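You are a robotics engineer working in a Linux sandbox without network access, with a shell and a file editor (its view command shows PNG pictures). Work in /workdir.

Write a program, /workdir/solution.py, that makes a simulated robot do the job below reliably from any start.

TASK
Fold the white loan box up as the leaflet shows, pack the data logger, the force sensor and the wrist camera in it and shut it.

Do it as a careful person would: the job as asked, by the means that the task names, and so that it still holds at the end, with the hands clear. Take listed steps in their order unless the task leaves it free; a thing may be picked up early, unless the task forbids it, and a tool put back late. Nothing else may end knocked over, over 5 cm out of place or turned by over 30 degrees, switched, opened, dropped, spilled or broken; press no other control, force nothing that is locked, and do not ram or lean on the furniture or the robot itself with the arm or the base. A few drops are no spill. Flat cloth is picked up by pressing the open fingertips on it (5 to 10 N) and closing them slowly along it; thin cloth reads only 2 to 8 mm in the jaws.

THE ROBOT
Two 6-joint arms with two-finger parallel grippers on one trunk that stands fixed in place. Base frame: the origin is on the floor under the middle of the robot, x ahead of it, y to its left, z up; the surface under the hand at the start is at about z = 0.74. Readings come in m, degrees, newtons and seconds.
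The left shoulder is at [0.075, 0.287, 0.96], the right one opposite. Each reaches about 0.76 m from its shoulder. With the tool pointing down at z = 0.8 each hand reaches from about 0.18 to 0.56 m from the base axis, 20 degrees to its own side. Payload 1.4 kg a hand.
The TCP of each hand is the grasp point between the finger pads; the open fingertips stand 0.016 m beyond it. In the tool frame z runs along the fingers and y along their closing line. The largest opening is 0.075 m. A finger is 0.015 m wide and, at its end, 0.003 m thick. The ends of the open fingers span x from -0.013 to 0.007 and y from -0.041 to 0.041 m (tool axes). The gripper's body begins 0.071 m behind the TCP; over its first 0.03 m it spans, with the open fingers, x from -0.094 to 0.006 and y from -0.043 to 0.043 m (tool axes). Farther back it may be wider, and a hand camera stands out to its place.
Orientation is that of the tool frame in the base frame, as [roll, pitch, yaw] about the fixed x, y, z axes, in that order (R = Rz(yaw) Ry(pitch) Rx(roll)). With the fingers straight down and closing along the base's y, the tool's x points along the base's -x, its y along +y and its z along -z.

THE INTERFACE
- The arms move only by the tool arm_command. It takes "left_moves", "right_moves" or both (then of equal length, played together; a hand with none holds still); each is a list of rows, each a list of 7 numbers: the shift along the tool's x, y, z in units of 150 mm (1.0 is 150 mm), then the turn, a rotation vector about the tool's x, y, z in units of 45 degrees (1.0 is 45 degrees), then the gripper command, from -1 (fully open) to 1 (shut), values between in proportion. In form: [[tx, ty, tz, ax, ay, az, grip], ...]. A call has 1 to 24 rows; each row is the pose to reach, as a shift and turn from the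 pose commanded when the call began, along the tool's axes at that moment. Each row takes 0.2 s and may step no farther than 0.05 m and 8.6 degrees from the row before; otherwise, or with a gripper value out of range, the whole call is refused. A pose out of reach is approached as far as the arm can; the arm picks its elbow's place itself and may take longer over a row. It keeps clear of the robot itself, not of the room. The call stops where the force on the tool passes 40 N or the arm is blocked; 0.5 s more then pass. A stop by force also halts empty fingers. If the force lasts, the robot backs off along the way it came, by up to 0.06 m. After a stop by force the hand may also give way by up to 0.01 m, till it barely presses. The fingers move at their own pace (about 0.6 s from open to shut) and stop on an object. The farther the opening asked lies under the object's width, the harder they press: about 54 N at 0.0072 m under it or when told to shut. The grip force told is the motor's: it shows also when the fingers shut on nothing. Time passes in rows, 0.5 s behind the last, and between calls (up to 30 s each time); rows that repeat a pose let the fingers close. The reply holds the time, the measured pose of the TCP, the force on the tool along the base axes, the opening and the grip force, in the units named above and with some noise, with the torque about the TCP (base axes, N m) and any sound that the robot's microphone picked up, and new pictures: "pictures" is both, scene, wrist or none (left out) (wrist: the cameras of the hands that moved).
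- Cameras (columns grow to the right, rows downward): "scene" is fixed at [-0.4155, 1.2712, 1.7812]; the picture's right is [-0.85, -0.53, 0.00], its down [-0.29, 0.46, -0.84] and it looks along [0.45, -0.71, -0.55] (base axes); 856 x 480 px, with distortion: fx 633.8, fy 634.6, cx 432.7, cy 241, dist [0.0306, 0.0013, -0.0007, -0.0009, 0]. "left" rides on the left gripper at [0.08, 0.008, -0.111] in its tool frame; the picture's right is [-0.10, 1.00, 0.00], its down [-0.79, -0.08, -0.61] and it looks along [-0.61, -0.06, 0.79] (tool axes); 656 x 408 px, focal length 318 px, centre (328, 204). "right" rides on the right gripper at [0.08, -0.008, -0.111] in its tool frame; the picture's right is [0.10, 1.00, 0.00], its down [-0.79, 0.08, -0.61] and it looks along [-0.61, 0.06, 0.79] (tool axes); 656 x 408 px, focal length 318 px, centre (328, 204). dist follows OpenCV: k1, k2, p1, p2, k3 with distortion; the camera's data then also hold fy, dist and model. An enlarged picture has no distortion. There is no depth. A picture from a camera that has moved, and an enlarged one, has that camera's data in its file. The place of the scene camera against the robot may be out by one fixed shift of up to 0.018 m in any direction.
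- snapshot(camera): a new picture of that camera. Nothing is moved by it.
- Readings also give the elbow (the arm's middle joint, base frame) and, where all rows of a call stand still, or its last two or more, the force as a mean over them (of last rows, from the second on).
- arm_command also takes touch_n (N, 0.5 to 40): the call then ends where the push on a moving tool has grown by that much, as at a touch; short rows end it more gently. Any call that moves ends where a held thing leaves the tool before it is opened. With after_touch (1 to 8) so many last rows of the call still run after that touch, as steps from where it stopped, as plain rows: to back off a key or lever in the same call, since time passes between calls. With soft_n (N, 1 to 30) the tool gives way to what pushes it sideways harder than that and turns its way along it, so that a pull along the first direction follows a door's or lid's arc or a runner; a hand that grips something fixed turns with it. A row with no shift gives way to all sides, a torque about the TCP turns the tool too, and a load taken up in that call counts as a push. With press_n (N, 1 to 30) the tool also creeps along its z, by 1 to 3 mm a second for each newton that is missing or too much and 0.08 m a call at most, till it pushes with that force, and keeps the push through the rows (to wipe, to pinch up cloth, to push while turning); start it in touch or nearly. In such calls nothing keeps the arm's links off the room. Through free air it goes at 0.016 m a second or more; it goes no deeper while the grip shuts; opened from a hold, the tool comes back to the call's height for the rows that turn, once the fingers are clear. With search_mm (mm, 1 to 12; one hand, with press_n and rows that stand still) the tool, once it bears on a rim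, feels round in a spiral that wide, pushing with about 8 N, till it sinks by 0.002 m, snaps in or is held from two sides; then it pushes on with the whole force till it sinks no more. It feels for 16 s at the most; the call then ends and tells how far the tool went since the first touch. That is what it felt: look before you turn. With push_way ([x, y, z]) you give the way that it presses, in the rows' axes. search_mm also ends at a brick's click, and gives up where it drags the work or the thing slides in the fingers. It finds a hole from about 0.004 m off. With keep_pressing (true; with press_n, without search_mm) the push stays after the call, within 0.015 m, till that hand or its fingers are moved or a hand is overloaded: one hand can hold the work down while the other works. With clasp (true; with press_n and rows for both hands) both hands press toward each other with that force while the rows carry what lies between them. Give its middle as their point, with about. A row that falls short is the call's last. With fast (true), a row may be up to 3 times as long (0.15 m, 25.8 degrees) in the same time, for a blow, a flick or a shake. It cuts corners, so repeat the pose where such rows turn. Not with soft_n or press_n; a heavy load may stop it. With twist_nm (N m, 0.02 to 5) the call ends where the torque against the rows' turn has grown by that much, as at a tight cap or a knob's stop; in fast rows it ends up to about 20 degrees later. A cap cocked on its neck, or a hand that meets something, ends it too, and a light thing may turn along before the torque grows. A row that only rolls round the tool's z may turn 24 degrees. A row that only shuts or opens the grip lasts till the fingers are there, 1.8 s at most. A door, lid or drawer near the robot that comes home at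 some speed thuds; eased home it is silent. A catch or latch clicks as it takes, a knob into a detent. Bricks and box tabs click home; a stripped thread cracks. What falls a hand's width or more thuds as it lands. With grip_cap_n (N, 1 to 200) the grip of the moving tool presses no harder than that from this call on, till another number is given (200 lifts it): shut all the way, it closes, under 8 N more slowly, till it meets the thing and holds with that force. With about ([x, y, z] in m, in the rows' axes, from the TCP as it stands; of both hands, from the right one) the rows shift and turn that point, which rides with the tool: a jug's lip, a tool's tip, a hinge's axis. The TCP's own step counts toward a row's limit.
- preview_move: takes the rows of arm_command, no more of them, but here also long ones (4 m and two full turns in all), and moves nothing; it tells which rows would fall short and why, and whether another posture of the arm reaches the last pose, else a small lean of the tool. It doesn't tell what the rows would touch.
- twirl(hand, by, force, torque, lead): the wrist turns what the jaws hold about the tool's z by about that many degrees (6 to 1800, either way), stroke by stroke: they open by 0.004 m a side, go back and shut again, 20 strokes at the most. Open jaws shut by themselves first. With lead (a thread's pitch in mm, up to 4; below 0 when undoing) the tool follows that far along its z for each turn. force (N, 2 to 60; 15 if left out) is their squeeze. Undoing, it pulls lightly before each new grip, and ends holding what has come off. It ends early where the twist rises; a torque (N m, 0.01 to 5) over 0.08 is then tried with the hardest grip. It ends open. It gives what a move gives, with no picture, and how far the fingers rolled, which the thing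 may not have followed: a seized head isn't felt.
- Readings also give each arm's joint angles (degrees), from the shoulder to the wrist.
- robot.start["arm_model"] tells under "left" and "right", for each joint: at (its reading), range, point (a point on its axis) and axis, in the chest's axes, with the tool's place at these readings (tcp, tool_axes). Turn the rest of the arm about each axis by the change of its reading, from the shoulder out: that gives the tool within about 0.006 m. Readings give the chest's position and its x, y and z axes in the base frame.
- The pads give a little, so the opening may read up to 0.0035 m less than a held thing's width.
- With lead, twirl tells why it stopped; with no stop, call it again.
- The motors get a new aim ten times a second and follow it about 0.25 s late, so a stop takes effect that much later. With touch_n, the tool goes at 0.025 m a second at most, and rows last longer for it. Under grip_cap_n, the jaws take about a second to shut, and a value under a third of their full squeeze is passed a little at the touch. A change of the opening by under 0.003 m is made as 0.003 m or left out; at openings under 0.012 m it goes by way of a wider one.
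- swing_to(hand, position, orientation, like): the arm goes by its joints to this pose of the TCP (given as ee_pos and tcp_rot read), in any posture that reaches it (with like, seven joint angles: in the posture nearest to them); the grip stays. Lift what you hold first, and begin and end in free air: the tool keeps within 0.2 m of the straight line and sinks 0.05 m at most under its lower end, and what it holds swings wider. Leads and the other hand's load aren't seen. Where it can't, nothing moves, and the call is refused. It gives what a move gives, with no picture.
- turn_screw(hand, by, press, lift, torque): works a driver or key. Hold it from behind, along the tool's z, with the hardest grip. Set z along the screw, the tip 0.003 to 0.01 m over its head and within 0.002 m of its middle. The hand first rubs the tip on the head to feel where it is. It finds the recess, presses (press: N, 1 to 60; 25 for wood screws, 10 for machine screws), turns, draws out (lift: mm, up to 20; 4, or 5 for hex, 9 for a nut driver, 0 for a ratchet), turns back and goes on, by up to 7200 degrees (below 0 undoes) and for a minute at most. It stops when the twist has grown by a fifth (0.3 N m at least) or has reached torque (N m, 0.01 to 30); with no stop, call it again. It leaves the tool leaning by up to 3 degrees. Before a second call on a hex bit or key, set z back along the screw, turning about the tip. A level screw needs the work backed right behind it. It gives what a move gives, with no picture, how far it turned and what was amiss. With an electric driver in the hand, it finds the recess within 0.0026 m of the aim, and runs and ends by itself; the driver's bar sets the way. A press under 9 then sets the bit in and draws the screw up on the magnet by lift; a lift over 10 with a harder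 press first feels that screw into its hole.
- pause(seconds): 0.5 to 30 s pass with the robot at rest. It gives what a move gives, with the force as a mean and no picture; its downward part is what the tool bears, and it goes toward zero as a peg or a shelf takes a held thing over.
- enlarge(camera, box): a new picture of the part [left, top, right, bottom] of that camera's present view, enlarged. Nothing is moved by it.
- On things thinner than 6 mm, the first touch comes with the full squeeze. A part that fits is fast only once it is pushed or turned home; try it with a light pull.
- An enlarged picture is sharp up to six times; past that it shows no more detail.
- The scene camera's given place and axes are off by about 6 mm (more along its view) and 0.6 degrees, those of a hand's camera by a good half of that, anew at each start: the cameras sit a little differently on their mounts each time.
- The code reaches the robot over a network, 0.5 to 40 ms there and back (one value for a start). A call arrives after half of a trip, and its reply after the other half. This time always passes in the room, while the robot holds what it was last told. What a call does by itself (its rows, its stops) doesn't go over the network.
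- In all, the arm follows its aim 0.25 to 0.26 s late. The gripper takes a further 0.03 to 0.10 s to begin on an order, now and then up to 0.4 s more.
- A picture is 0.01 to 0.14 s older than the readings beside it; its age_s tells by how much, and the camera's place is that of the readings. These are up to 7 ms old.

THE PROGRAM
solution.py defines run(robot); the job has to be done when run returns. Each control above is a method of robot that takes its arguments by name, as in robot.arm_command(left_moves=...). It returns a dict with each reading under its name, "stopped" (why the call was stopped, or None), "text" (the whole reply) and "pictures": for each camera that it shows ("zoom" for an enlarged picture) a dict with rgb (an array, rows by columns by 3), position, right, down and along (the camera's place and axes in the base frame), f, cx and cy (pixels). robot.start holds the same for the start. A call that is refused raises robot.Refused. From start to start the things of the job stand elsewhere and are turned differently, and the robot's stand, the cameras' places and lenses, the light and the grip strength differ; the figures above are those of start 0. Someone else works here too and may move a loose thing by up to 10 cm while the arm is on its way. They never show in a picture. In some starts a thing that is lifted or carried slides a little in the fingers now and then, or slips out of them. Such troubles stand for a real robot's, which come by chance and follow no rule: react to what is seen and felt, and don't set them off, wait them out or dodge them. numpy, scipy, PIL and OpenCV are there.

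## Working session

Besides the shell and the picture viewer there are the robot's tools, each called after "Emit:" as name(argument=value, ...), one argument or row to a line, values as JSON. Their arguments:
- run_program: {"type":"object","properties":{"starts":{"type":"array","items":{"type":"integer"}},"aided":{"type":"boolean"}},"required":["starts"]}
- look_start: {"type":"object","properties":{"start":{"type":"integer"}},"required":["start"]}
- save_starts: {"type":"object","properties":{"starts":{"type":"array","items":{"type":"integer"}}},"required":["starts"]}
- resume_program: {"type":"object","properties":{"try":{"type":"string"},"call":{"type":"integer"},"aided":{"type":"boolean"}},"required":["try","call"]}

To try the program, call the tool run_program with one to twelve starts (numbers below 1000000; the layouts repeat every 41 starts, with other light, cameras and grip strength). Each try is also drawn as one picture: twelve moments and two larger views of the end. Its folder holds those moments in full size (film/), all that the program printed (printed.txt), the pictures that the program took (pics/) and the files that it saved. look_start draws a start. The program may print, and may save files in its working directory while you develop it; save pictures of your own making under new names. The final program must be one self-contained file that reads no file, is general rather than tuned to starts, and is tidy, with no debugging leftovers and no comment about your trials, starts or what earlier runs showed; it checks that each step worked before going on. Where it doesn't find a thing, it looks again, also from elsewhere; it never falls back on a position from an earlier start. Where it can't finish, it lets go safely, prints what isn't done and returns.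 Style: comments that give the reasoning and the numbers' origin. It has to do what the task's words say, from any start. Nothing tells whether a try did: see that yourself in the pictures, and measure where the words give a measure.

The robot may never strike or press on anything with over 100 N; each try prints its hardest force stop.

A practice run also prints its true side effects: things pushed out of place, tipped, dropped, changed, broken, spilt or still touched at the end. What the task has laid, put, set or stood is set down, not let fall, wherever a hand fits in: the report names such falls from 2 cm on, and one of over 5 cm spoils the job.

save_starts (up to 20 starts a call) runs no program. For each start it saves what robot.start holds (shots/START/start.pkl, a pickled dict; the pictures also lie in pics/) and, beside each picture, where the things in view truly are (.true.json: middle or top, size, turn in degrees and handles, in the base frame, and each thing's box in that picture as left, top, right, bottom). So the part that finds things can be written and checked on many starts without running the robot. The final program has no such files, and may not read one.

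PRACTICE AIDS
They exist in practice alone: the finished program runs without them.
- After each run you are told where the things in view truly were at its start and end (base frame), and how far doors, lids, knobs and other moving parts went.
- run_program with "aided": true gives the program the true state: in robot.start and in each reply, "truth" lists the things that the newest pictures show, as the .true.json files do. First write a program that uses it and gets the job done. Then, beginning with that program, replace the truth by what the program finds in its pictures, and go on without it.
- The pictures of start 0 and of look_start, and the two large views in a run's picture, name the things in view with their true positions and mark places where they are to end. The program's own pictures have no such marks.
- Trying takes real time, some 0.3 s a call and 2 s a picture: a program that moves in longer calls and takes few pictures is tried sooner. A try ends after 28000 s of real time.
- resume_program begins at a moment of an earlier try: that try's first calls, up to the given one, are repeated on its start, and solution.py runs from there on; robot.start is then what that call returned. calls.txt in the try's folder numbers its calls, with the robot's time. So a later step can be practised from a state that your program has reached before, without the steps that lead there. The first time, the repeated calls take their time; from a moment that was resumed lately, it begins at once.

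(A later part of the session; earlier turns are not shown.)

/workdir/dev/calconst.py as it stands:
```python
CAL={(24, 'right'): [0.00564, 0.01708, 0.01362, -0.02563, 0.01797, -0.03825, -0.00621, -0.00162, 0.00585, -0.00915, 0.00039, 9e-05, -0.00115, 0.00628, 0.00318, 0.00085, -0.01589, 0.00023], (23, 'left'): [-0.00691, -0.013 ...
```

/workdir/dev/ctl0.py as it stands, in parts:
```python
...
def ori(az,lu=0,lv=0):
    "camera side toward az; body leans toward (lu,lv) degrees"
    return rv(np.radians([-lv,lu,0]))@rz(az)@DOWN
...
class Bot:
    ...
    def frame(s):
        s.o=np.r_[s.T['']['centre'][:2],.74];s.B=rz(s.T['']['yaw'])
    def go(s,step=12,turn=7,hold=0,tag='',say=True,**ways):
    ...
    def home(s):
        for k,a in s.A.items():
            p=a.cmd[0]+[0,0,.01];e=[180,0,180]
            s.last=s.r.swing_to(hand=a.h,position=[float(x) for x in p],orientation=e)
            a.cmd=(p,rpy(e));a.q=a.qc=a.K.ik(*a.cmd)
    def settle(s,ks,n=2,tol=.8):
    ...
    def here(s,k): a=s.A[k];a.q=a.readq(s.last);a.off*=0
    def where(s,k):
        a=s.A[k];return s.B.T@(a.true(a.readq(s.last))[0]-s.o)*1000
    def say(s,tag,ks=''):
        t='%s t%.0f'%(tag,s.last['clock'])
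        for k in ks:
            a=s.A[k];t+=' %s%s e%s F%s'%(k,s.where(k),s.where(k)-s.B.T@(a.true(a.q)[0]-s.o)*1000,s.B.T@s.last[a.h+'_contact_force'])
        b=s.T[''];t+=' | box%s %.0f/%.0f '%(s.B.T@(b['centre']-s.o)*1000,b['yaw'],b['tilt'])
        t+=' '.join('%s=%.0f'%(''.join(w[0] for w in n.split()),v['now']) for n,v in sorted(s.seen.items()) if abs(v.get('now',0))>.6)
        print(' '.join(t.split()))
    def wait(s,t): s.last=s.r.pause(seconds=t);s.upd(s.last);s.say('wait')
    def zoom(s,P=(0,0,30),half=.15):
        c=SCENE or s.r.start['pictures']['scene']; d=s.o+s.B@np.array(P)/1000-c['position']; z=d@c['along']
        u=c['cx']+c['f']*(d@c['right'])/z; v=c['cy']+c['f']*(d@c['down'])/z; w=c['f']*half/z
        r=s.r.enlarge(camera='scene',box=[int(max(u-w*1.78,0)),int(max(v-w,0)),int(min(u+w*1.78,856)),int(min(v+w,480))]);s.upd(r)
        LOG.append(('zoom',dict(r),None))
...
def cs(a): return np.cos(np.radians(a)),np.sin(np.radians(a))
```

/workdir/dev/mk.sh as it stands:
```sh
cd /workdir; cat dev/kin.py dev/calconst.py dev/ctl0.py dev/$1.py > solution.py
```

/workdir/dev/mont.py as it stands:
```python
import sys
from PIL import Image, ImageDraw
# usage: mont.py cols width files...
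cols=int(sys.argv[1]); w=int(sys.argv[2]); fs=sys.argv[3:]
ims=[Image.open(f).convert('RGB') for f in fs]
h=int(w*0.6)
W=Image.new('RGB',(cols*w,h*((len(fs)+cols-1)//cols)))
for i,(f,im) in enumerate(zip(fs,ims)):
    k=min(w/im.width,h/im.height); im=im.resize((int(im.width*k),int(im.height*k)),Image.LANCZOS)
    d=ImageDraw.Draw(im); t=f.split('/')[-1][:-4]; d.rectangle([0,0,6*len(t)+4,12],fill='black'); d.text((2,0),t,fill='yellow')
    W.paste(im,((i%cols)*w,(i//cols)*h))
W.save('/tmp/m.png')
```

View /tmp/m.png

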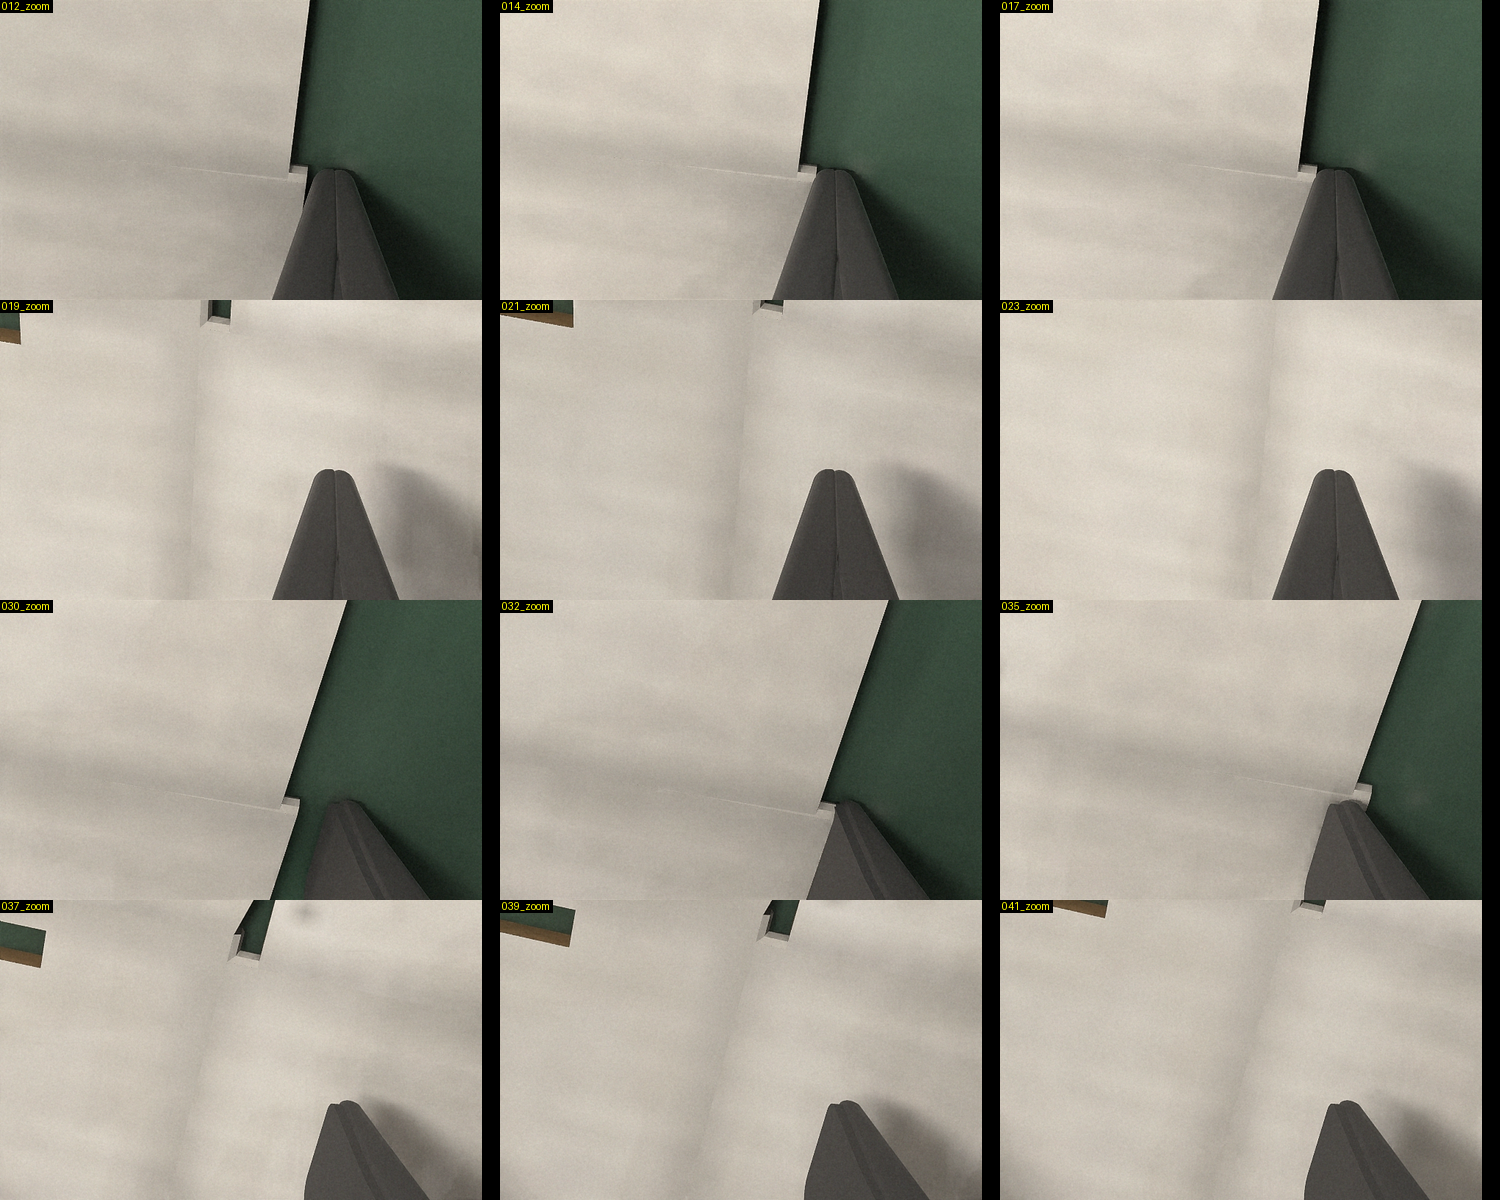

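```bash
cd /workdir; cat > dev/e7.py <<'E'
def main(robot):
    b=Bot(robot,23);b.home()
    RL=ori(150,0,40)
    b.go(l=[((0,45,80),RL,1)],r=[((-135,-60,100),ori(-90),1)],step=30,say=False)
    b.go(l=[((0,45,10),)],say=False)
    b.go(l=[((0,45,2),),(None,None,None,(0,0,-16))],step=4,tag='press')
    for g,RR,nm in((1,ori(-90,-3,-3),'closed'),(-1,ori(-90,-8,-3),'open'),(1,ori(-90,-15,-3),'closed15')):
      for f in(1.5,2.5,4):
        O=np.zeros(3) if g==1 else -RR[:,1]*37.5
        b.go(r=[(O+(-138,-60,30),RR,g),(O+(-138,-60,8),)],say=False);b.settle('r',1)
        b.go(r=[(O+(-137+2*(g<0),-60,-2),)],step=4,say=False)
        def st(): w=b.where('r')-O;return ' [%.1f %.1f F%.1f,%.0f a%.1f]'%(w[0],w[2],(b.B.T@b.last['right_contact_force'])[0],b.last['right_contact_force'][2],b.T['left side']['now'])
        t='%s %.1f'%(nm,f)+st()
        b.here('r');b.go(r=[(None,None,None,(2,0,-2)),(None,None,None,(5,0,-2))],say=False);b.here('r');t+=st()
        b.go(r=[(None,None,None,(f,0,-6))],say=False);b.here('r');t+=st()
        w=b.where('r')
        for A in((3,6,10),(15,20),(25,30,35,40)):
            b.go(r=[(w+[49*(1-cs(a)[0]),0,49*cs(a)[1]],None,None,(f+cs(a)[1],0,1-f*cs(a)[1])) for a in A],step=5,say=False);t+=st()
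            if b.T['left side']['now']<3:break
        b.go(r=[(b.where('r')+(-25,0,0),None,None,(0,0,0))],step=6,say=False);print(t,'rest',b.T['left side']['now'])
        if b.T['left side']['now']>3:
            b.go(r=[((-150,-60,60),None,1),((-105,-60,55),),((-115,-60,25),),((-128,-60,2),),(None,None,None,(0,0,-4)),((-128,-60,50),None,None,(0,0,0))],say=False);print('   flattened',b.T['left side']['now'])
        b.frame()
E
sh dev/mk.sh e7
```

```text
(no output)
```

Emit:
run_program(
  starts=[23],
  aided=true,
)

```text
start 23: the program ran to its end; ended at 80 s after 71 calls; force stops 0; side effects: loan box is still touched; picture: runs/017_start23/film.png
truly, at the start (base frame, m): white loan box middle [0.402, 0.118, 0.741], turned 7.0 degrees; data logger middle [0.292, -0.13, 0.75], turned -66.0 degrees; white loan box inside top [0.402, 0.12, 0.743], turned 7.0 degrees; force sensor middle [0.478, -0.267, 0.75], turned 37.0 degrees; wrist camera middle [0.465, -0.187, 0.75], turned -157.0 degrees; white loan box inner wall middle [0.421, -0.042, 0.741], turned to 0.0 degrees (shut 90.0, open 0.0); white loan box left side middle [0.292, 0.105, 0.741], turned to 0.0 degrees (shut 90.0, open 0.0); white loan box wall top middle [0.418, -0.015, 0.741], turned to -0.0 degrees (shut 90.0, open 0.0); white loan box left front ear middle [0.304, -0.001, 0.741], turned to -0.0 degrees (shut 90.0, open 0.0); white loan box left back ear middle [0.28, 0.21, 0.741], turned to 0.0 degrees (shut 90.0, open 0.0); white loan box front wall middle [0.415, 0.013, 0.741], turned to -0.0 degrees (shut 90.0, open 0.0); white loan box back wall middle [0.39, 0.224, 0.741], turned to -0.0 degrees (shut 90.0, open 0.0); white loan box left lid wing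 middle [0.278, 0.315, 0.741], turned to 0.0 degrees (shut 90.0, open 0.0); white loan box right front ear middle [0.525, 0.024, 0.741], turned to -0.0 degrees (shut 90.0, open 0.0); white loan box lid middle [0.378, 0.324, 0.741], turned to 0.0 degrees (shut 90.0, open 0.0); white loan box right side middle [0.513, 0.131, 0.741], turned to 0.0 degrees (shut 90.0, open 0.0)
truly, at the end (base frame, m): white loan box middle [0.406, 0.115, 0.741], turned 9.0 degrees; data logger middle [0.292, -0.13, 0.75], turned -66.0 degrees; white loan box inside top [0.405, 0.117, 0.743], turned 9.0 degrees; force sensor middle [0.478, -0.267, 0.75], turned 37.0 degrees; wrist camera middle [0.465, -0.187, 0.75], turned -157.0 degrees; white loan box back wall middle [0.39, 0.221, 0.742], turned to 0.0 degrees (shut 90.0, open 0.0); white loan box left front ear middle [0.312, -0.007, 0.742], turned to 0.0 degrees (shut 90.0, open 0.0); white loan box left side middle [0.296, 0.099, 0.741], turned to 0.0 degrees (shut 90.0, open 0.0); white loan box left back ear middle [0.28, 0.204, 0.742], turned to 0.1 degrees (shut 90.0, open 0.0); white loan box right back ear middle [0.5, 0.236, 0.742], turned to 0.0 degrees (shut 90.0, open 0.0); white loan box right side middle [0.515, 0.132, 0.742], turned to 0.0 degrees (shut 90.0, open 0.0); white loan box front wall middle [0.421, 0.01, 0.742], turned to 0.0 degrees (shut 90.0, open 0.0); white loan box lid middle [0.375, 0.32, 0.742], turned to -0.0 degrees (shut 90.0, open 0.0); white loan box wall top middle [0.425, -0.017, 0.742], turned to 0.0 degrees (shut 90.0, open 0.0); white loan box inner wall middle [0.43, -0.044, 0.742], turned to 0.0 degrees (shut 90.0, open 0.0); white loan box left lid wing middle [0.275, 0.309, 0.742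], turned to 0.0 degrees (shut 90.0, open 0.0)
truly, parts that move: white loan box inner wall turns from 90 (shut) to 0 (open) degrees: 0 at the start, 0 to 0 on the way, 0 at the end; white loan box left side turns from 90 (shut) to 0 (open) degrees: 0 at the start, 0 to 7.5 on the way, 0 at the end; white loan box wall top turns from 90 (shut) to 0 (open) degrees: -0 at the start, -0 to -0 on the way, 0 at the end; white loan box left front ear turns from 90 (shut) to 0 (open) degrees: -0 at the start, -0 to -0 on the way, 0 at the end; white loan box left back ear turns from 90 (shut) to 0 (open) degrees: 0 at the start, 0 to 0.1 on the way, 0.1 at the end; white loan box front wall turns from 90 (shut) to 0 (open) degrees: -0 at the start, -0 to -0 on the way, 0 at the end; white loan box back wall turns from 90 (shut) to 0 (open) degrees: -0 at the start, -0 to -0 on the way, 0 at the end; white loan box left lid wing turns from 90 (shut) to 0 (open) degrees: 0 at the start, 0 to 0 on the way, 0 at the end
press t9 l[-4.2 45.3 1.3] e[-4.2 0.3 -0.7] F[ 0.3 2.4 20.1] | box[-0.1 -1. 1. ] 7/0
closed 1.5 [-134.6 2.0 F-1.3,5 a-0.0] [-132.0 3.1 F-3.3,5 a-0.0] [-124.6 2.5 F0.0,2 a-0.0] [-115.4 13.6 F-1.4,-1 a0.0] rest 0.0
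closed 2.5 [-135.2 1.6 F-1.5,4 a-0.0] [-132.7 3.0 F-2.8,3 a-0.0] [-117.9 2.4 F0.2,2 a-0.0] [-104.6 13.5 F-0.9,-2 a-0.0] rest 0.0
closed 4.0 [-134.7 2.0 F-0.4,7 a-0.0] [-131.1 3.1 F-2.0,2 a-0.0] [-115.9 3.8 F-0.5,2 a-0.0] [-96.2 18.2 F-0.6,-2 a0.0] rest 0.0
open 1.5 [-133.7 2.2 F-1.5,4 a-0.0] [-131.6 3.3 F-3.2,3 a-0.0] [-133.1 2.2 F-0.9,4 a-0.0] [-124.3 13.4 F-0.6,-2 a-0.0] rest 0.0
open 2.5 [-135.1 -0.2 F-2.4,4 a0.0] [-133.5 0.8 F-3.7,2 a0.0] [-133.9 -0.2 F-2.5,4 a-0.0] [-132.2 5.2 F-2.9,-2 a3.1] [-118.5 18.5 F-0.2,-2 a1.2] rest 1.2
open 4.0 [-135.7 -0.3 F-1.7,4 a1.2] [-134.0 0.7 F-4.5,3 a1.2] [-134.6 0.1 F-1.7,7 a1.2] [-131.4 4.7 F-2.6,-3 a3.4] [-129.8 8.4 F-4.5,-4 a7.5] [-103.0 35.2 F0.3,-1 a0.1] rest 0.1
closed15 1.5 [-134.9 2.5 F-1.2,4 a-0.0] [-132.8 3.5 F-3.1,2 a-0.0] [-134.3 2.4 F-2.2,3 a-0.0] [-126.2 14.8 F-0.9,-1 a-0.0] rest 0.0
closed15 2.5 [-135.5 2.2 F-1.6,5 a-0.0] [-133.7 3.3 F-4.2,3 a-0.0] [-135.0 2.3 F-2.0,5 a-0.0] [-121.0 16.4 F0.7,-2 a-0.0] rest 0.0
closed15 4.0 [-135.3 2.1 F-1.7,4 a-0.0] [-133.6 3.1 F-3.3,2 a-0.0] [-134.6 2.2 F-3.7,4 a-0.0] [-115.7 17.2 F-0.2,-2 a-0.0] rest 0.0
```

```bash
cd /workdir
cat > dev/e7.py <<'E'
def main(robot):
    b=Bot(robot,23);b.home()
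    RL=ori(150,0,30)
    b.go(l=[((0,30,80),RL,1)],r=[((0,-190,100),ori(180),1)],step=30,say=False)
    b.go(l=[((0,30,10),)],say=False)
    b.go(l=[((0,30,2),),(None,None,None,(0,0,-16))],step=4,tag='press')
    F=['inner wall','wall top','front wall'];ang=lambda:sum(b.T[p]['now'] for p in F)
    for g,RR,nm,fs,f in((-1,ori(180,0,-62),'open62',(4,7,10),3),(-1,ori(180,0,-35),'open35',(4,7,10),3),(1,ori(-90,0,-20),'slant20',(4,7),3),(-1,ori(180,0,-8),'open8',(4,),3.5)):
        O=np.zeros(3) if g==1 else RR[:,1]*37.5
        if nm=='slant20':O=np.array([0,-8,0])
        b.go(r=[(O+(0,-190,40),RR,g),(O+(0,-190,10),)],say=False);b.settle('r',1)
        b.go(r=[(O+(0,-189,-2),)],step=4,say=False)
        def st(): w=b.where('r')-O;return ' [%.1f %.1f F%.1f,%.0f a%.1f]'%(w[1],w[2],(b.B.T@b.last['right_contact_force'])[1],b.last['right_contact_force'][2],ang())
        t=nm+st();b.here('r')
        for h in fs:
            b.go(r=[(None,None,None,(0,h,-3))],say=False);w=b.where('r');b.here('r');t+=st()
        b.go(r=[(None,None,None,(0,f,-6))],say=False);b.here('r');t+=st()+'\n    '
        w=b.where('r');robot.enlarge(camera='right',box=[175,110,450,230])
        for A in((2,4,6),(9,12),(16,20),(25,30),(35,40)):
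            b.go(r=[(w+[0,100*(1-cs(a)[0]),100*cs(a)[1]],None,None,(0,f+cs(a)[1],1-f*cs(a)[1])) for a in A],step=5,say=False);t+=st()
            if ang()<3:break
        b.go(r=[(b.where('r')+(0,-35,0),None,None,(0,0,0))],step=6,say=False);print(t);b.say('rest')
        if ang()>8:break
        b.frame()
E
sh dev/mk.sh e7
```

```text
(no output)
```

Emit:
run_program(
  starts=[23],
  aided=true,
)

```text
start 23: the program ran to its end; ended at 36 s after 30 calls; force stops 0; side effects: loan box is still touched; picture: runs/018_start23/film.png
truly, at the start (base frame, m): white loan box middle [0.402, 0.118, 0.741], turned 7.0 degrees; data logger middle [0.292, -0.13, 0.75], turned -66.0 degrees; white loan box inside top [0.402, 0.12, 0.743], turned 7.0 degrees; force sensor middle [0.478, -0.267, 0.75], turned 37.0 degrees; wrist camera middle [0.465, -0.187, 0.75], turned -157.0 degrees; white loan box inner wall middle [0.421, -0.042, 0.741], turned to 0.0 degrees (shut 90.0, open 0.0); white loan box left side middle [0.292, 0.105, 0.741], turned to 0.0 degrees (shut 90.0, open 0.0); white loan box wall top middle [0.418, -0.015, 0.741], turned to -0.0 degrees (shut 90.0, open 0.0); white loan box left front ear middle [0.304, -0.001, 0.741], turned to -0.0 degrees (shut 90.0, open 0.0); white loan box left back ear middle [0.28, 0.21, 0.741], turned to 0.0 degrees (shut 90.0, open 0.0); white loan box front wall middle [0.415, 0.013, 0.741], turned to -0.0 degrees (shut 90.0, open 0.0); white loan box back wall middle [0.39, 0.224, 0.741], turned to -0.0 degrees (shut 90.0, open 0.0); white loan box left lid wing middle [0.278, 0.315, 0.741], turned to 0.0 degrees (shut 90.0, open 0.0); white loan box right front ear middle [0.525, 0.024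, 0.741], turned to -0.0 degrees (shut 90.0, open 0.0); white loan box lid middle [0.378, 0.324, 0.741], turned to 0.0 degrees (shut 90.0, open 0.0); white loan box right side middle [0.513, 0.131, 0.741], turned to 0.0 degrees (shut 90.0, open 0.0)
truly, at the end (base frame, m): white loan box middle [0.402, 0.118, 0.741], turned 7.0 degrees; data logger middle [0.292, -0.13, 0.75], turned -66.0 degrees; white loan box inside top [0.402, 0.12, 0.743], turned 7.0 degrees; force sensor middle [0.478, -0.267, 0.75], turned 37.0 degrees; wrist camera middle [0.465, -0.187, 0.75], turned -157.0 degrees; white loan box back wall middle [0.39, 0.223, 0.741], turned to 0.0 degrees (shut 90.0, open 0.0); white loan box inner wall middle [0.421, -0.042, 0.754], turned to 0.3 degrees (shut 90.0, open 0.0); white loan box wall top middle [0.418, -0.015, 0.75], turned to 0.1 degrees (shut 90.0, open 0.0); white loan box front wall middle [0.414, 0.013, 0.745], turned to 8.8 degrees (shut 90.0, open 0.0); white loan box left side middle [0.292, 0.105, 0.741], turned to 0.0 degrees (shut 90.0, open 0.0); white loan box right side middle [0.513, 0.131, 0.742], turned to 0.0 degrees (shut 90.0, open 0.0); white loan box left back ear middle [0.28, 0.21, 0.742], turned to 0.0 degrees (shut 90.0, open 0.0); white loan box right back ear middle [0.5, 0.236, 0.742], turned to 0.0 degrees (shut 90.0, open 0.0); white loan box left front ear middle [0.304, -0.002, 0.742], turned to -0.0 degrees (shut 90.0, open 0.0); white loan box right front ear middle [0.525, 0.024, 0.742], turned to 0.0 degrees (shut 90.0, open 0.0); white loan box lid middle [0.378, 0.324, 0.741], turned to -0.0 degrees (shut 90.0, open 0.0)
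truly, parts that move: white loan box inner wall turns from 90 (shut) to 0 (open) degrees: 0 at the start, 0 to 7.8 on the way, 0.3 at the end; white loan box left side turns from 90 (shut) to 0 (open) degrees: 0 at the start, 0 to 0 on the way, 0 at the end; white loan box wall top turns from 90 (shut) to 0 (open) degrees: -0 at the start, -0 to 9 on the way, 0.1 at the end; white loan box left front ear turns from 90 (shut) to 0 (open) degrees: -0 at the start, -0 to -0 on the way, -0 at the end; white loan box left back ear turns from 90 (shut) to 0 (open) degrees: 0 at the start, 0 to 0 on the way, 0 at the end; white loan box front wall turns from 90 (shut) to 0 (open) degrees: -0 at the start, -0 to 29.7 on the way, 8.8 at the end; white loan box back wall turns from 90 (shut) to 0 (open) degrees: -0 at the start, -0 to -0 on the way, 0 at the end; white loan box left lid wing turns from 90 (shut) to 0 (open) degrees: 0 at the start, 0 to 0 on the way, 0 at the end
press t7 l[-4.1 33.6 0.5] e[-4.1 3.6 -1.5] F[-1. 3.2 22.1] | box[0. 0. 1.] 7/0
open62 [-187.2 2.1 F-0.8,2 a0.0] [-186.5 2.0 F-1.8,2 a0.0] [-179.8 2.3 F-2.2,1 a0.0] [-177.9 2.6 F-7.6,3 a0.0] [-179.6 0.7 F-4.0,7 a0.0]
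     [-178.7 9.8 F-3.2,-2 a3.5] [-170.6 19.2 F0.1,-2 a2.9]
rest t20 | box[0. 0. 1.] 7/0 iw=1 wt=1
open35 [-186.0 0.7 F-2.2,5 a2.9] [-184.9 1.4 F-3.5,4 a2.9] [-178.6 2.1 F-2.9,0 a3.1] [-175.8 2.2 F-6.8,-0 a4.4] [-177.7 0.6 F-2.4,4 a4.4]
     [-176.3 9.1 F-4.3,-2 a7.8] [-174.5 20.9 F-2.8,-3 a17.3] [-171.5 30.9 F-2.5,-3 a25.3] [-165.5 43.7 F-1.5,-3 a35.3] [-155.1 59.8 F-2.9,-1 a46.5]
rest t36 | box[0. 0. 1.] 7/0 fw=9
```

```bash
cd /workdir && ls dev runs && cat dev/ctl0.py && cat dev/kin.py
```

```text
dev:
base0.py
cal1.pkl
cal1.py
cal2.py
calconst.py
ctl0.py
e1.py
e2.py
e3.py
e4.py
e5.py
e6.py
e7.py
geo1.py
kin.py
kin1.py
last.sh
mk.sh
mont.py
rect.py
trueposes.pkl
vis0.py

runs:
004_start3
005_start3
006_start23
006_start24
006_start4
007_start4
008_start4
009_start4
010_start23
011_start23
012_start23
013_start23
014_start23
015_start23
016_start23
017_start23
018_start23
import json,pickle,time
np.set_printoptions(precision=1,suppress=True,linewidth=200)
DOWN=np.diag([1.,-1.,-1.])
def rz(a): return rv([0,0,np.radians(a)])
def rpy(a): return Rot.from_euler('xyz',a,degrees=True).as_matrix()
def ori(az,lu=0,lv=0):
    "camera side toward az; body leans toward (lu,lv) degrees"
    return rv(np.radians([-lv,lu,0]))@rz(az)@DOWN
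TIP=np.array([0,0,.016])
DEAD=np.radians([.3,1.3,.95,.8,.7,.6]); KP=np.array([80,80,80,10,10,10.])
LOG=[]
class Arm:
    def __init__(s,h,st,cal):
        s.h=h;s.K=Kin(st['arm_model'][h]);s.cal=np.array(cal);s.off=np.zeros(6);s.g=-1;s.dead=DEAD.copy();s.F=np.zeros(3)
        s.q=s.K.q0.copy();s.sync(st)
    def readq(s,r): return s.K.ik(np.array(r[s.h+'_ee_pos']),rpy(r[s.h+'_tcp_rot']),np.radians(r[s.h+'_joint angles'])[J6])
    def sync(s,r): s.q=s.readq(r);s.cmd=s.K.fk(s.q);s.off*=0;s.qc=s.q
    def true(s,q):
        p,R=s.K.fk(q+s.cal[:6]);B=rv(s.cal[15:18]);return s.K.pt[0]+B@(p+R@TIP-s.K.pt[0])+s.cal[12:15],B@R
    def inv(s,p,R,q):
        B=rv(s.cal[15:18]);R=B.T@R;p=B.T@(p-s.cal[12:15]-s.K.pt[0])+s.K.pt[0]-R@TIP
        return s.K.ik(p,R,q+s.cal[:6])-s.cal[:6]
class Bot:
    def __init__(s,robot,st):
        s.r=robot;s.last=robot.start;s.A={h[0]:Arm(h,robot.start,CAL[st,h]) for h in('left','right')}
        s.T={};s.upd(robot.start);s.frame();LOG.append(('start',dict(robot.start),None))
    def upd(s,r):
        s.seen={t['name'].replace('white loan box','').strip():t for t in r['truth']};s.T.update(s.seen)
    def frame(s):
        s.o=np.r_[s.T['']['centre'][:2],.74];s.B=rz(s.T['']['yaw'])
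    def go(s,step=12,turn=7,hold=0,tag='',say=True,**ways):
        "ways: l=[(p_mm,R,grip,F),...]; None keeps"
        kw={k:ways.pop(k) for k in list(ways) if k not in'lr'}
        st={};rows={k:[] for k in ways}
        for k in ways:
            a=s.A[k];st[k]=(*a.true(a.q),a.g,a.F)
        for i in range(max(len(w) for w in ways.values())):
            en={};n=1
            for k,w in ways.items():
                w=(tuple(w[i])+(None,)*4)[:4] if i<len(w) else (None,)*4
                en[k]=(st[k][0] if w[0] is None else s.o+s.B@np.array(w[0])/1000,st[k][1] if w[1] is None else s.B@w[1],st[k][2] if w[2] is None else w[2],st[k][3] if w[3] is None else s.B@np.array(w[3],float))
                n=max(n,int(np.ceil(np.linalg.norm(en[k][0]-st[k][0])*1000/step)),int(np.ceil(np.degrees(np.linalg.norm(logR(en[k][1]@st[k][1].T)))/turn)),int(np.linalg.norm(en[k][3]-st[k][3])/4))
            for k in ways:
                a=s.A[k];(p0,R0,g0,F0),(p1,R1,g1,F1)=st[k],en[k]
                for j in range(1,n+1):
                    t=j/n;q=a.inv(p0+(p1-p0)*t,rv(logR(R1@R0.T)*t)@R0,a.q)
                    a.off=np.clip(a.off+8*(q-a.q),-a.dead,a.dead);a.q=q;a.g=g0+(g1-g0)*t;a.F=F0+(F1-F0)*t
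                    rows[k].append((q+a.off+a.K.fk(q,True)[2][:3].T@a.F/KP,a.g))
            st=en
        out={k:[] for k in ways}
        for i in range(len(rows[k])+hold):
            n=1
            for k in ways:
                a=s.A[k];q=rows[k][min(i,len(rows[k])-1)][0];(p0,R0),(p1,R1)=a.K.fk(a.qc),a.K.fk(q)
                n=max(n,int(np.ceil(np.linalg.norm(p1-p0)/.047)),int(np.ceil(np.degrees(np.linalg.norm(logR(R1@R0.T)))/8.4)))
            for k in ways:
                a=s.A[k];q,g=rows[k][min(i,len(rows[k])-1)]
                out[k]+=[(*a.K.fk(a.qc+(q-a.qc)*j/n),g) for j in range(1,n+1)];a.qc=q
        N=len(out[k]);pics=kw.pop('pictures',None)
        for i in range(0,N,24):
            arg={}
            for k,P in out.items():
                a=s.A[k];p0,R0=a.cmd
                arg[a.h+'_moves']=[[float(x) for x in (*(R0.T@(p-p0)/.15),*(np.degrees(logR(R0.T@R))/45),g)] for p,R,g in P[i:i+24]];a.cmd=P[i:i+24][-1][:2]
            if pics and i+24>=N:arg['pictures']=pics
            r=s.last=s.r.arm_command(**arg,**kw);s.upd(r);LOG.append((tag,dict(r),{k:(a.q,a.qc) for k,a in s.A.items()}))
            ex=[l for l in r['text'].split('\n') if not l.startswith(('clock','left_','right_','chest','left joints allow','right joints allow'))]
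            if ex:print('  !!',tag,ex)
            if r['stopped'] or 'out of reach' in r['text']:
                s.say(tag,ways);raise Halt()
        if say:s.say(tag,ways)
    def home(s):
        for k,a in s.A.items():
            p=a.cmd[0]+[0,0,.01];e=[180,0,180]
            s.last=s.r.swing_to(hand=a.h,position=[float(x) for x in p],orientation=e)
            a.cmd=(p,rpy(e));a.q=a.qc=a.K.ik(*a.cmd)
    def settle(s,ks,n=2,tol=.8):
        for i in range(n):
            if all(np.linalg.norm(s.A[k].true(s.A[k].q)[0]-s.A[k].true(s.A[k].readq(s.last))[0])<tol/1000 for k in ks):break
            for k in ks:
                a=s.A[k];q=a.readq(s.last);e=a.q-q;pull=a.qc-q
                for j in range(6):
                    if abs(e[j])<.001:continue
                    if e[j]*pull[j]>0 and abs(pull[j])>a.dead[j]: a.dead[j]=min(abs(pull[j]),2*DEAD[j])
                    a.off[j]=a.dead[j]*np.sign(e[j])
            s.go(**{k:[()] for k in ks},hold=1,say=False)
    def here(s,k): a=s.A[k];a.q=a.readq(s.last);a.off*=0
    def where(s,k):
        a=s.A[k];return s.B.T@(a.true(a.readq(s.last))[0]-s.o)*1000
    def say(s,tag,ks=''):
        t='%s t%.0f'%(tag,s.last['clock'])
        for k in ks:
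            a=s.A[k];t+=' %s%s e%s F%s'%(k,s.where(k),s.where(k)-s.B.T@(a.true(a.q)[0]-s.o)*1000,s.B.T@s.last[a.h+'_contact_force'])
        b=s.T[''];t+=' | box%s %.0f/%.0f '%(s.B.T@(b['centre']-s.o)*1000,b['yaw'],b['tilt'])
        t+=' '.join('%s=%.0f'%(''.join(w[0] for w in n.split()),v['now']) for n,v in sorted(s.seen.items()) if abs(v.get('now',0))>.6)
        print(' '.join(t.split()))
    def wait(s,t): s.last=s.r.pause(seconds=t);s.upd(s.last);s.say('wait')
    def zoom(s,P=(0,0,30),half=.15):
        c=SCENE or s.r.start['pictures']['scene']; d=s.o+s.B@np.array(P)/1000-c['position']; z=d@c['along']
        u=c['cx']+c['f']*(d@c['right'])/z; v=c['cy']+c['f']*(d@c['down'])/z; w=c['f']*half/z
        r=s.r.enlarge(camera='scene',box=[int(max(u-w*1.78,0)),int(max(v-w,0)),int(min(u+w*1.78,856)),int(min(v+w,480))]);s.upd(r)
        LOG.append(('zoom',dict(r),None))
SCENE=None
class Halt(Exception):pass
def run(robot):
    try: main(robot)
    except Halt: print('halted')
    finally:
        for t,r,c in LOG: r['pictures']={k:{a:b for a,b in v.items() if a!='rgb'} for k,v in r.get('pictures',{}).items()}
        pickle.dump(LOG,open('log.pkl','wb'))
def cs(a): return np.cos(np.radians(a)),np.sin(np.radians(a))
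import numpy as np
from scipy.spatial.transform import Rotation as Rot
def rv(v):
    a=np.sqrt(v[0]*v[0]+v[1]*v[1]+v[2]*v[2])
    if a<1e-12: return np.eye(3)
    x,y,z=v[0]/a,v[1]/a,v[2]/a; c,s=np.cos(a),np.sin(a); t=1-c
    return np.array([[t*x*x+c,t*x*y-s*z,t*x*z+s*y],[t*x*y+s*z,t*y*y+c,t*y*z-s*x],[t*x*z-s*y,t*y*z+s*x,t*z*z+c]])
def logR(R): return Rot.from_matrix(R).as_rotvec()
J6=[0,1,3,4,5,6]
class Kin:
    def __init__(s,m,chest=(0,0,.96)):
        s.q0=np.radians(m['at'])[J6]; s.lim=np.radians(m['range'])[J6]
        s.pt=np.array(m['point'])[J6]+chest; a=np.array(m['axis'])[J6]; s.ax=a/np.linalg.norm(a,axis=1)[:,None]
        s.tcp=np.array(m['tcp'])+chest; s.R0=Rot.from_matrix(np.array(m['tool_axes']).T).as_matrix()
    def fk(s,q,full=False):
        R=np.eye(3);t=np.zeros(3);P=[];A=[]
        for i in range(6):
            P.append(R@s.pt[i]+t);A.append(R@s.ax[i])
            Q=rv(s.ax[i]*(q[i]-s.q0[i])); t=t+R@(s.pt[i]-Q@s.pt[i]); R=R@Q
        p=R@s.tcp+t
        if not full: return p,R@s.R0
        P=np.array(P);A=np.array(A)
        return p,R@s.R0,np.c_[np.cross(A,p-P),A].T,P
    def ik(s,p,R,q=None):
        q=(s.q0 if q is None else q).copy()
        for i in range(60):
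            p1,R1,J,_=s.fk(q,True); e=np.r_[p-p1,logR(R@R1.T)]
            if e@e<1e-12: break
            d=np.linalg.solve(J.T@J+1e-5*np.eye(6),J.T@e); q+=d*min(1,0.3/np.abs(d).max())
        return q
```

```bash
cd /workdir && cat dev/mk.sh dev/last.sh dev/calconst.py; ls -t dev/e*.py | head -3; cat $(ls -t dev/e*.py | head -1); python3 -c "import mujoco; print(mujoco.__version__)"
```

```text
cd /workdir; cat dev/kin.py dev/calconst.py dev/ctl0.py dev/$1.py > solution.py
cd /workdir; d=$(ls -d runs/* | tail -1); rm -f /tmp/m.png; python3 dev/mont.py ${1:-3} ${2:-560} $(ls $d/pics/*.png | grep -v /000_); date
CAL={(24, 'right'): [0.00564, 0.01708, 0.01362, -0.02563, 0.01797, -0.03825, -0.00621, -0.00162, 0.00585, -0.00915, 0.00039, 9e-05, -0.00115, 0.00628, 0.00318, 0.00085, -0.01589, 0.00023], (23, 'left'): [-0.00691, -0.01352, 0.03083, -0.02365, -0.02503, -0.06496, 0.00202, -0.00213, -0.00349, -0.00113, 0.00079, 0.00214, 0.0031, -0.00122, -5e-05, 0.00853, -0.00431, 0.00027], (23, 'right'): [-0.00262, 0.00367, 0.01541, 0.05839, 0.01413, 0.0194, -0.00132, -0.00182, 0.00036, 0.00107, 0.00277, 0.0011, 0.01645, 0.00487, -0.0018, -0.00276, -0.01111, -0.00011], (4, 'left'): [-0.00237, -0.01005, 0.02274, 0.0018, -0.01253, 0.00811, 0.00031, 0.00095, -0.00245, 0.00622, -0.00401, -0.00052, 0.00462, 0.00105, -0.00203, 0.00883, -0.00815, 9e-05], (4, 'right'): [0.00347, -0.00595, 0.02925, 0.04042, 0.00446, 0.07707, 0.00343, 0.00335, 0.00089, 0.00265, 0.00074, 0.00018, 0.01775, 0.00149, -0.00089, -0.00649, -0.01346, 0.00014]}
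dev/e7.py
dev/e6.py
dev/e5.py
def main(robot):
    b=Bot(robot,23);b.home()
    RL=ori(150,0,30)
    b.go(l=[((0,30,80),RL,1)],r=[((0,-190,100),ori(180),1)],step=30,say=False)
    b.go(l=[((0,30,10),)],say=False)
    b.go(l=[((0,30,2),),(None,None,None,(0,0,-16))],step=4,tag='press')
    F=['inner wall','wall top','front wall'];ang=lambda:sum(b.T[p]['now'] for p in F)
    for g,RR,nm,fs,f in((-1,ori(180,0,-62),'open62',(4,7,10),3),(-1,ori(180,0,-35),'open35',(4,7,10),3),(1,ori(-90,0,-20),'slant20',(4,7),3),(-1,ori(180,0,-8),'open8',(4,),3.5)):
        O=np.zeros(3) if g==1 else RR[:,1]*37.5
        if nm=='slant20':O=np.array([0,-8,0])
        b.go(r=[(O+(0,-190,40),RR,g),(O+(0,-190,10),)],say=False);b.settle('r',1)
        b.go(r=[(O+(0,-189,-2),)],step=4,say=False)
        def st(): w=b.where('r')-O;return ' [%.1f %.1f F%.1f,%.0f a%.1f]'%(w[1],w[2],(b.B.T@b.last['right_contact_force'])[1],b.last['right_contact_force'][2],ang())
        t=nm+st();b.here('r')
        for h in fs:
            b.go(r=[(None,None,None,(0,h,-3))],say=False);w=b.where('r');b.here('r');t+=st()
        b.go(r=[(None,None,None,(0,f,-6))],say=False);b.here('r');t+=st()+'\n    '
        w=b.where('r');robot.enlarge(camera='right',box=[175,110,450,230])
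        for A in((2,4,6),(9,12),(16,20),(25,30),(35,40)):
            b.go(r=[(w+[0,100*(1-cs(a)[0]),100*cs(a)[1]],None,None,(0,f+cs(a)[1],1-f*cs(a)[1])) for a in A],step=5,say=False);t+=st()
            if ang()<3:break
        b.go(r=[(b.where('r')+(0,-35,0),None,None,(0,0,0))],step=6,say=False);print(t);b.say('rest')
        if ang()>8:break
        b.frame()
3.10.0
```

```bash
cd /workdir && cat > dev/e8.py <<'EOF'
def main(robot):
    b=Bot(robot,23);b.home()
    RL=ori(150,0,30)
    b.go(l=[((0,60,80),RL,1)],r=[((0,-190,100),ori(180),1)],step=30,say=False)
    b.go(l=[((0,60,10),)],say=False)
    b.go(l=[((0,60,2),),(None,None,None,(0,0,-16))],step=4,tag='press')
    F=['inner wall','wall top','front wall'];ang=lambda:sum(b.T[p]['now'] for p in F)
    g,RR,nm,fs,f=(-1,ori(180,0,-35),'open35',(4,7,10),3)
    O=RR[:,1]*37.5
    for tr in range(3):
        b.go(r=[(O+(0,-190,40),RR,g),(O+(0,-190,10),)],say=False);b.settle('r',1)
        b.go(r=[(O+(0,-189,-2),)],step=4,say=False)
        b.here('r')
        for h in fs:
            b.go(r=[(None,None,None,(0,h,-3))],say=False);w=b.where('r');b.here('r')
        b.go(r=[(None,None,None,(0,f,-6))],say=False);b.here('r')
        w=b.where('r')
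        b.go(r=[(w+[0,100*(1-cs(a)[0]),100*cs(a)[1]],None,None,(0,f+cs(a)[1],1-f*cs(a)[1])) for a in (2,4,6,9,12,16,20,25,30,35,40)],step=5,tag='lift')
        b.go(r=[(b.where('r')+(0,-35,0),None,None,(0,0,0))],step=6,tag='rest')
        if ang()>6:break
    b.frame()
    RR=ori(180,0,-40)
    b.go(r=[((0,-205,40),RR,1),((0,-200,5),)],say=False)
    P=lambda a,r=38:(0,-81.5-r*cs(a)[0]-5*cs(a)[1],3+r*cs(a)[1]-5*cs(a)[0])
    b.go(r=[((0,-165,6),),((0,-140,14),),(P(30),)],step=6,tag='under');b.zoom((0,-80,30),.12)
    a0=30
    for a in (50,75,95,115,140,165,180):
        b.go(r=[(P(x),None,None,(0,3*cs(x)[1],3*cs(x)[0])) for x in np.linspace(a0,a,6)],step=8,hold=1,tag='push%d'%a)
        if a in(95,165):b.zoom((0,-80,30),.12)
        a0=max(a*.5-12,12)
        b.go(r=[(P(x),None,None,(0,0,0)) for x in np.linspace(a,a0,6)],step=8,tag='   back')
        if a in(95,180):b.wait(3);b.wait(20);b.zoom((0,-80,30),.12)
EOF
sh dev/mk.sh e8
```

```text
(no output)
```

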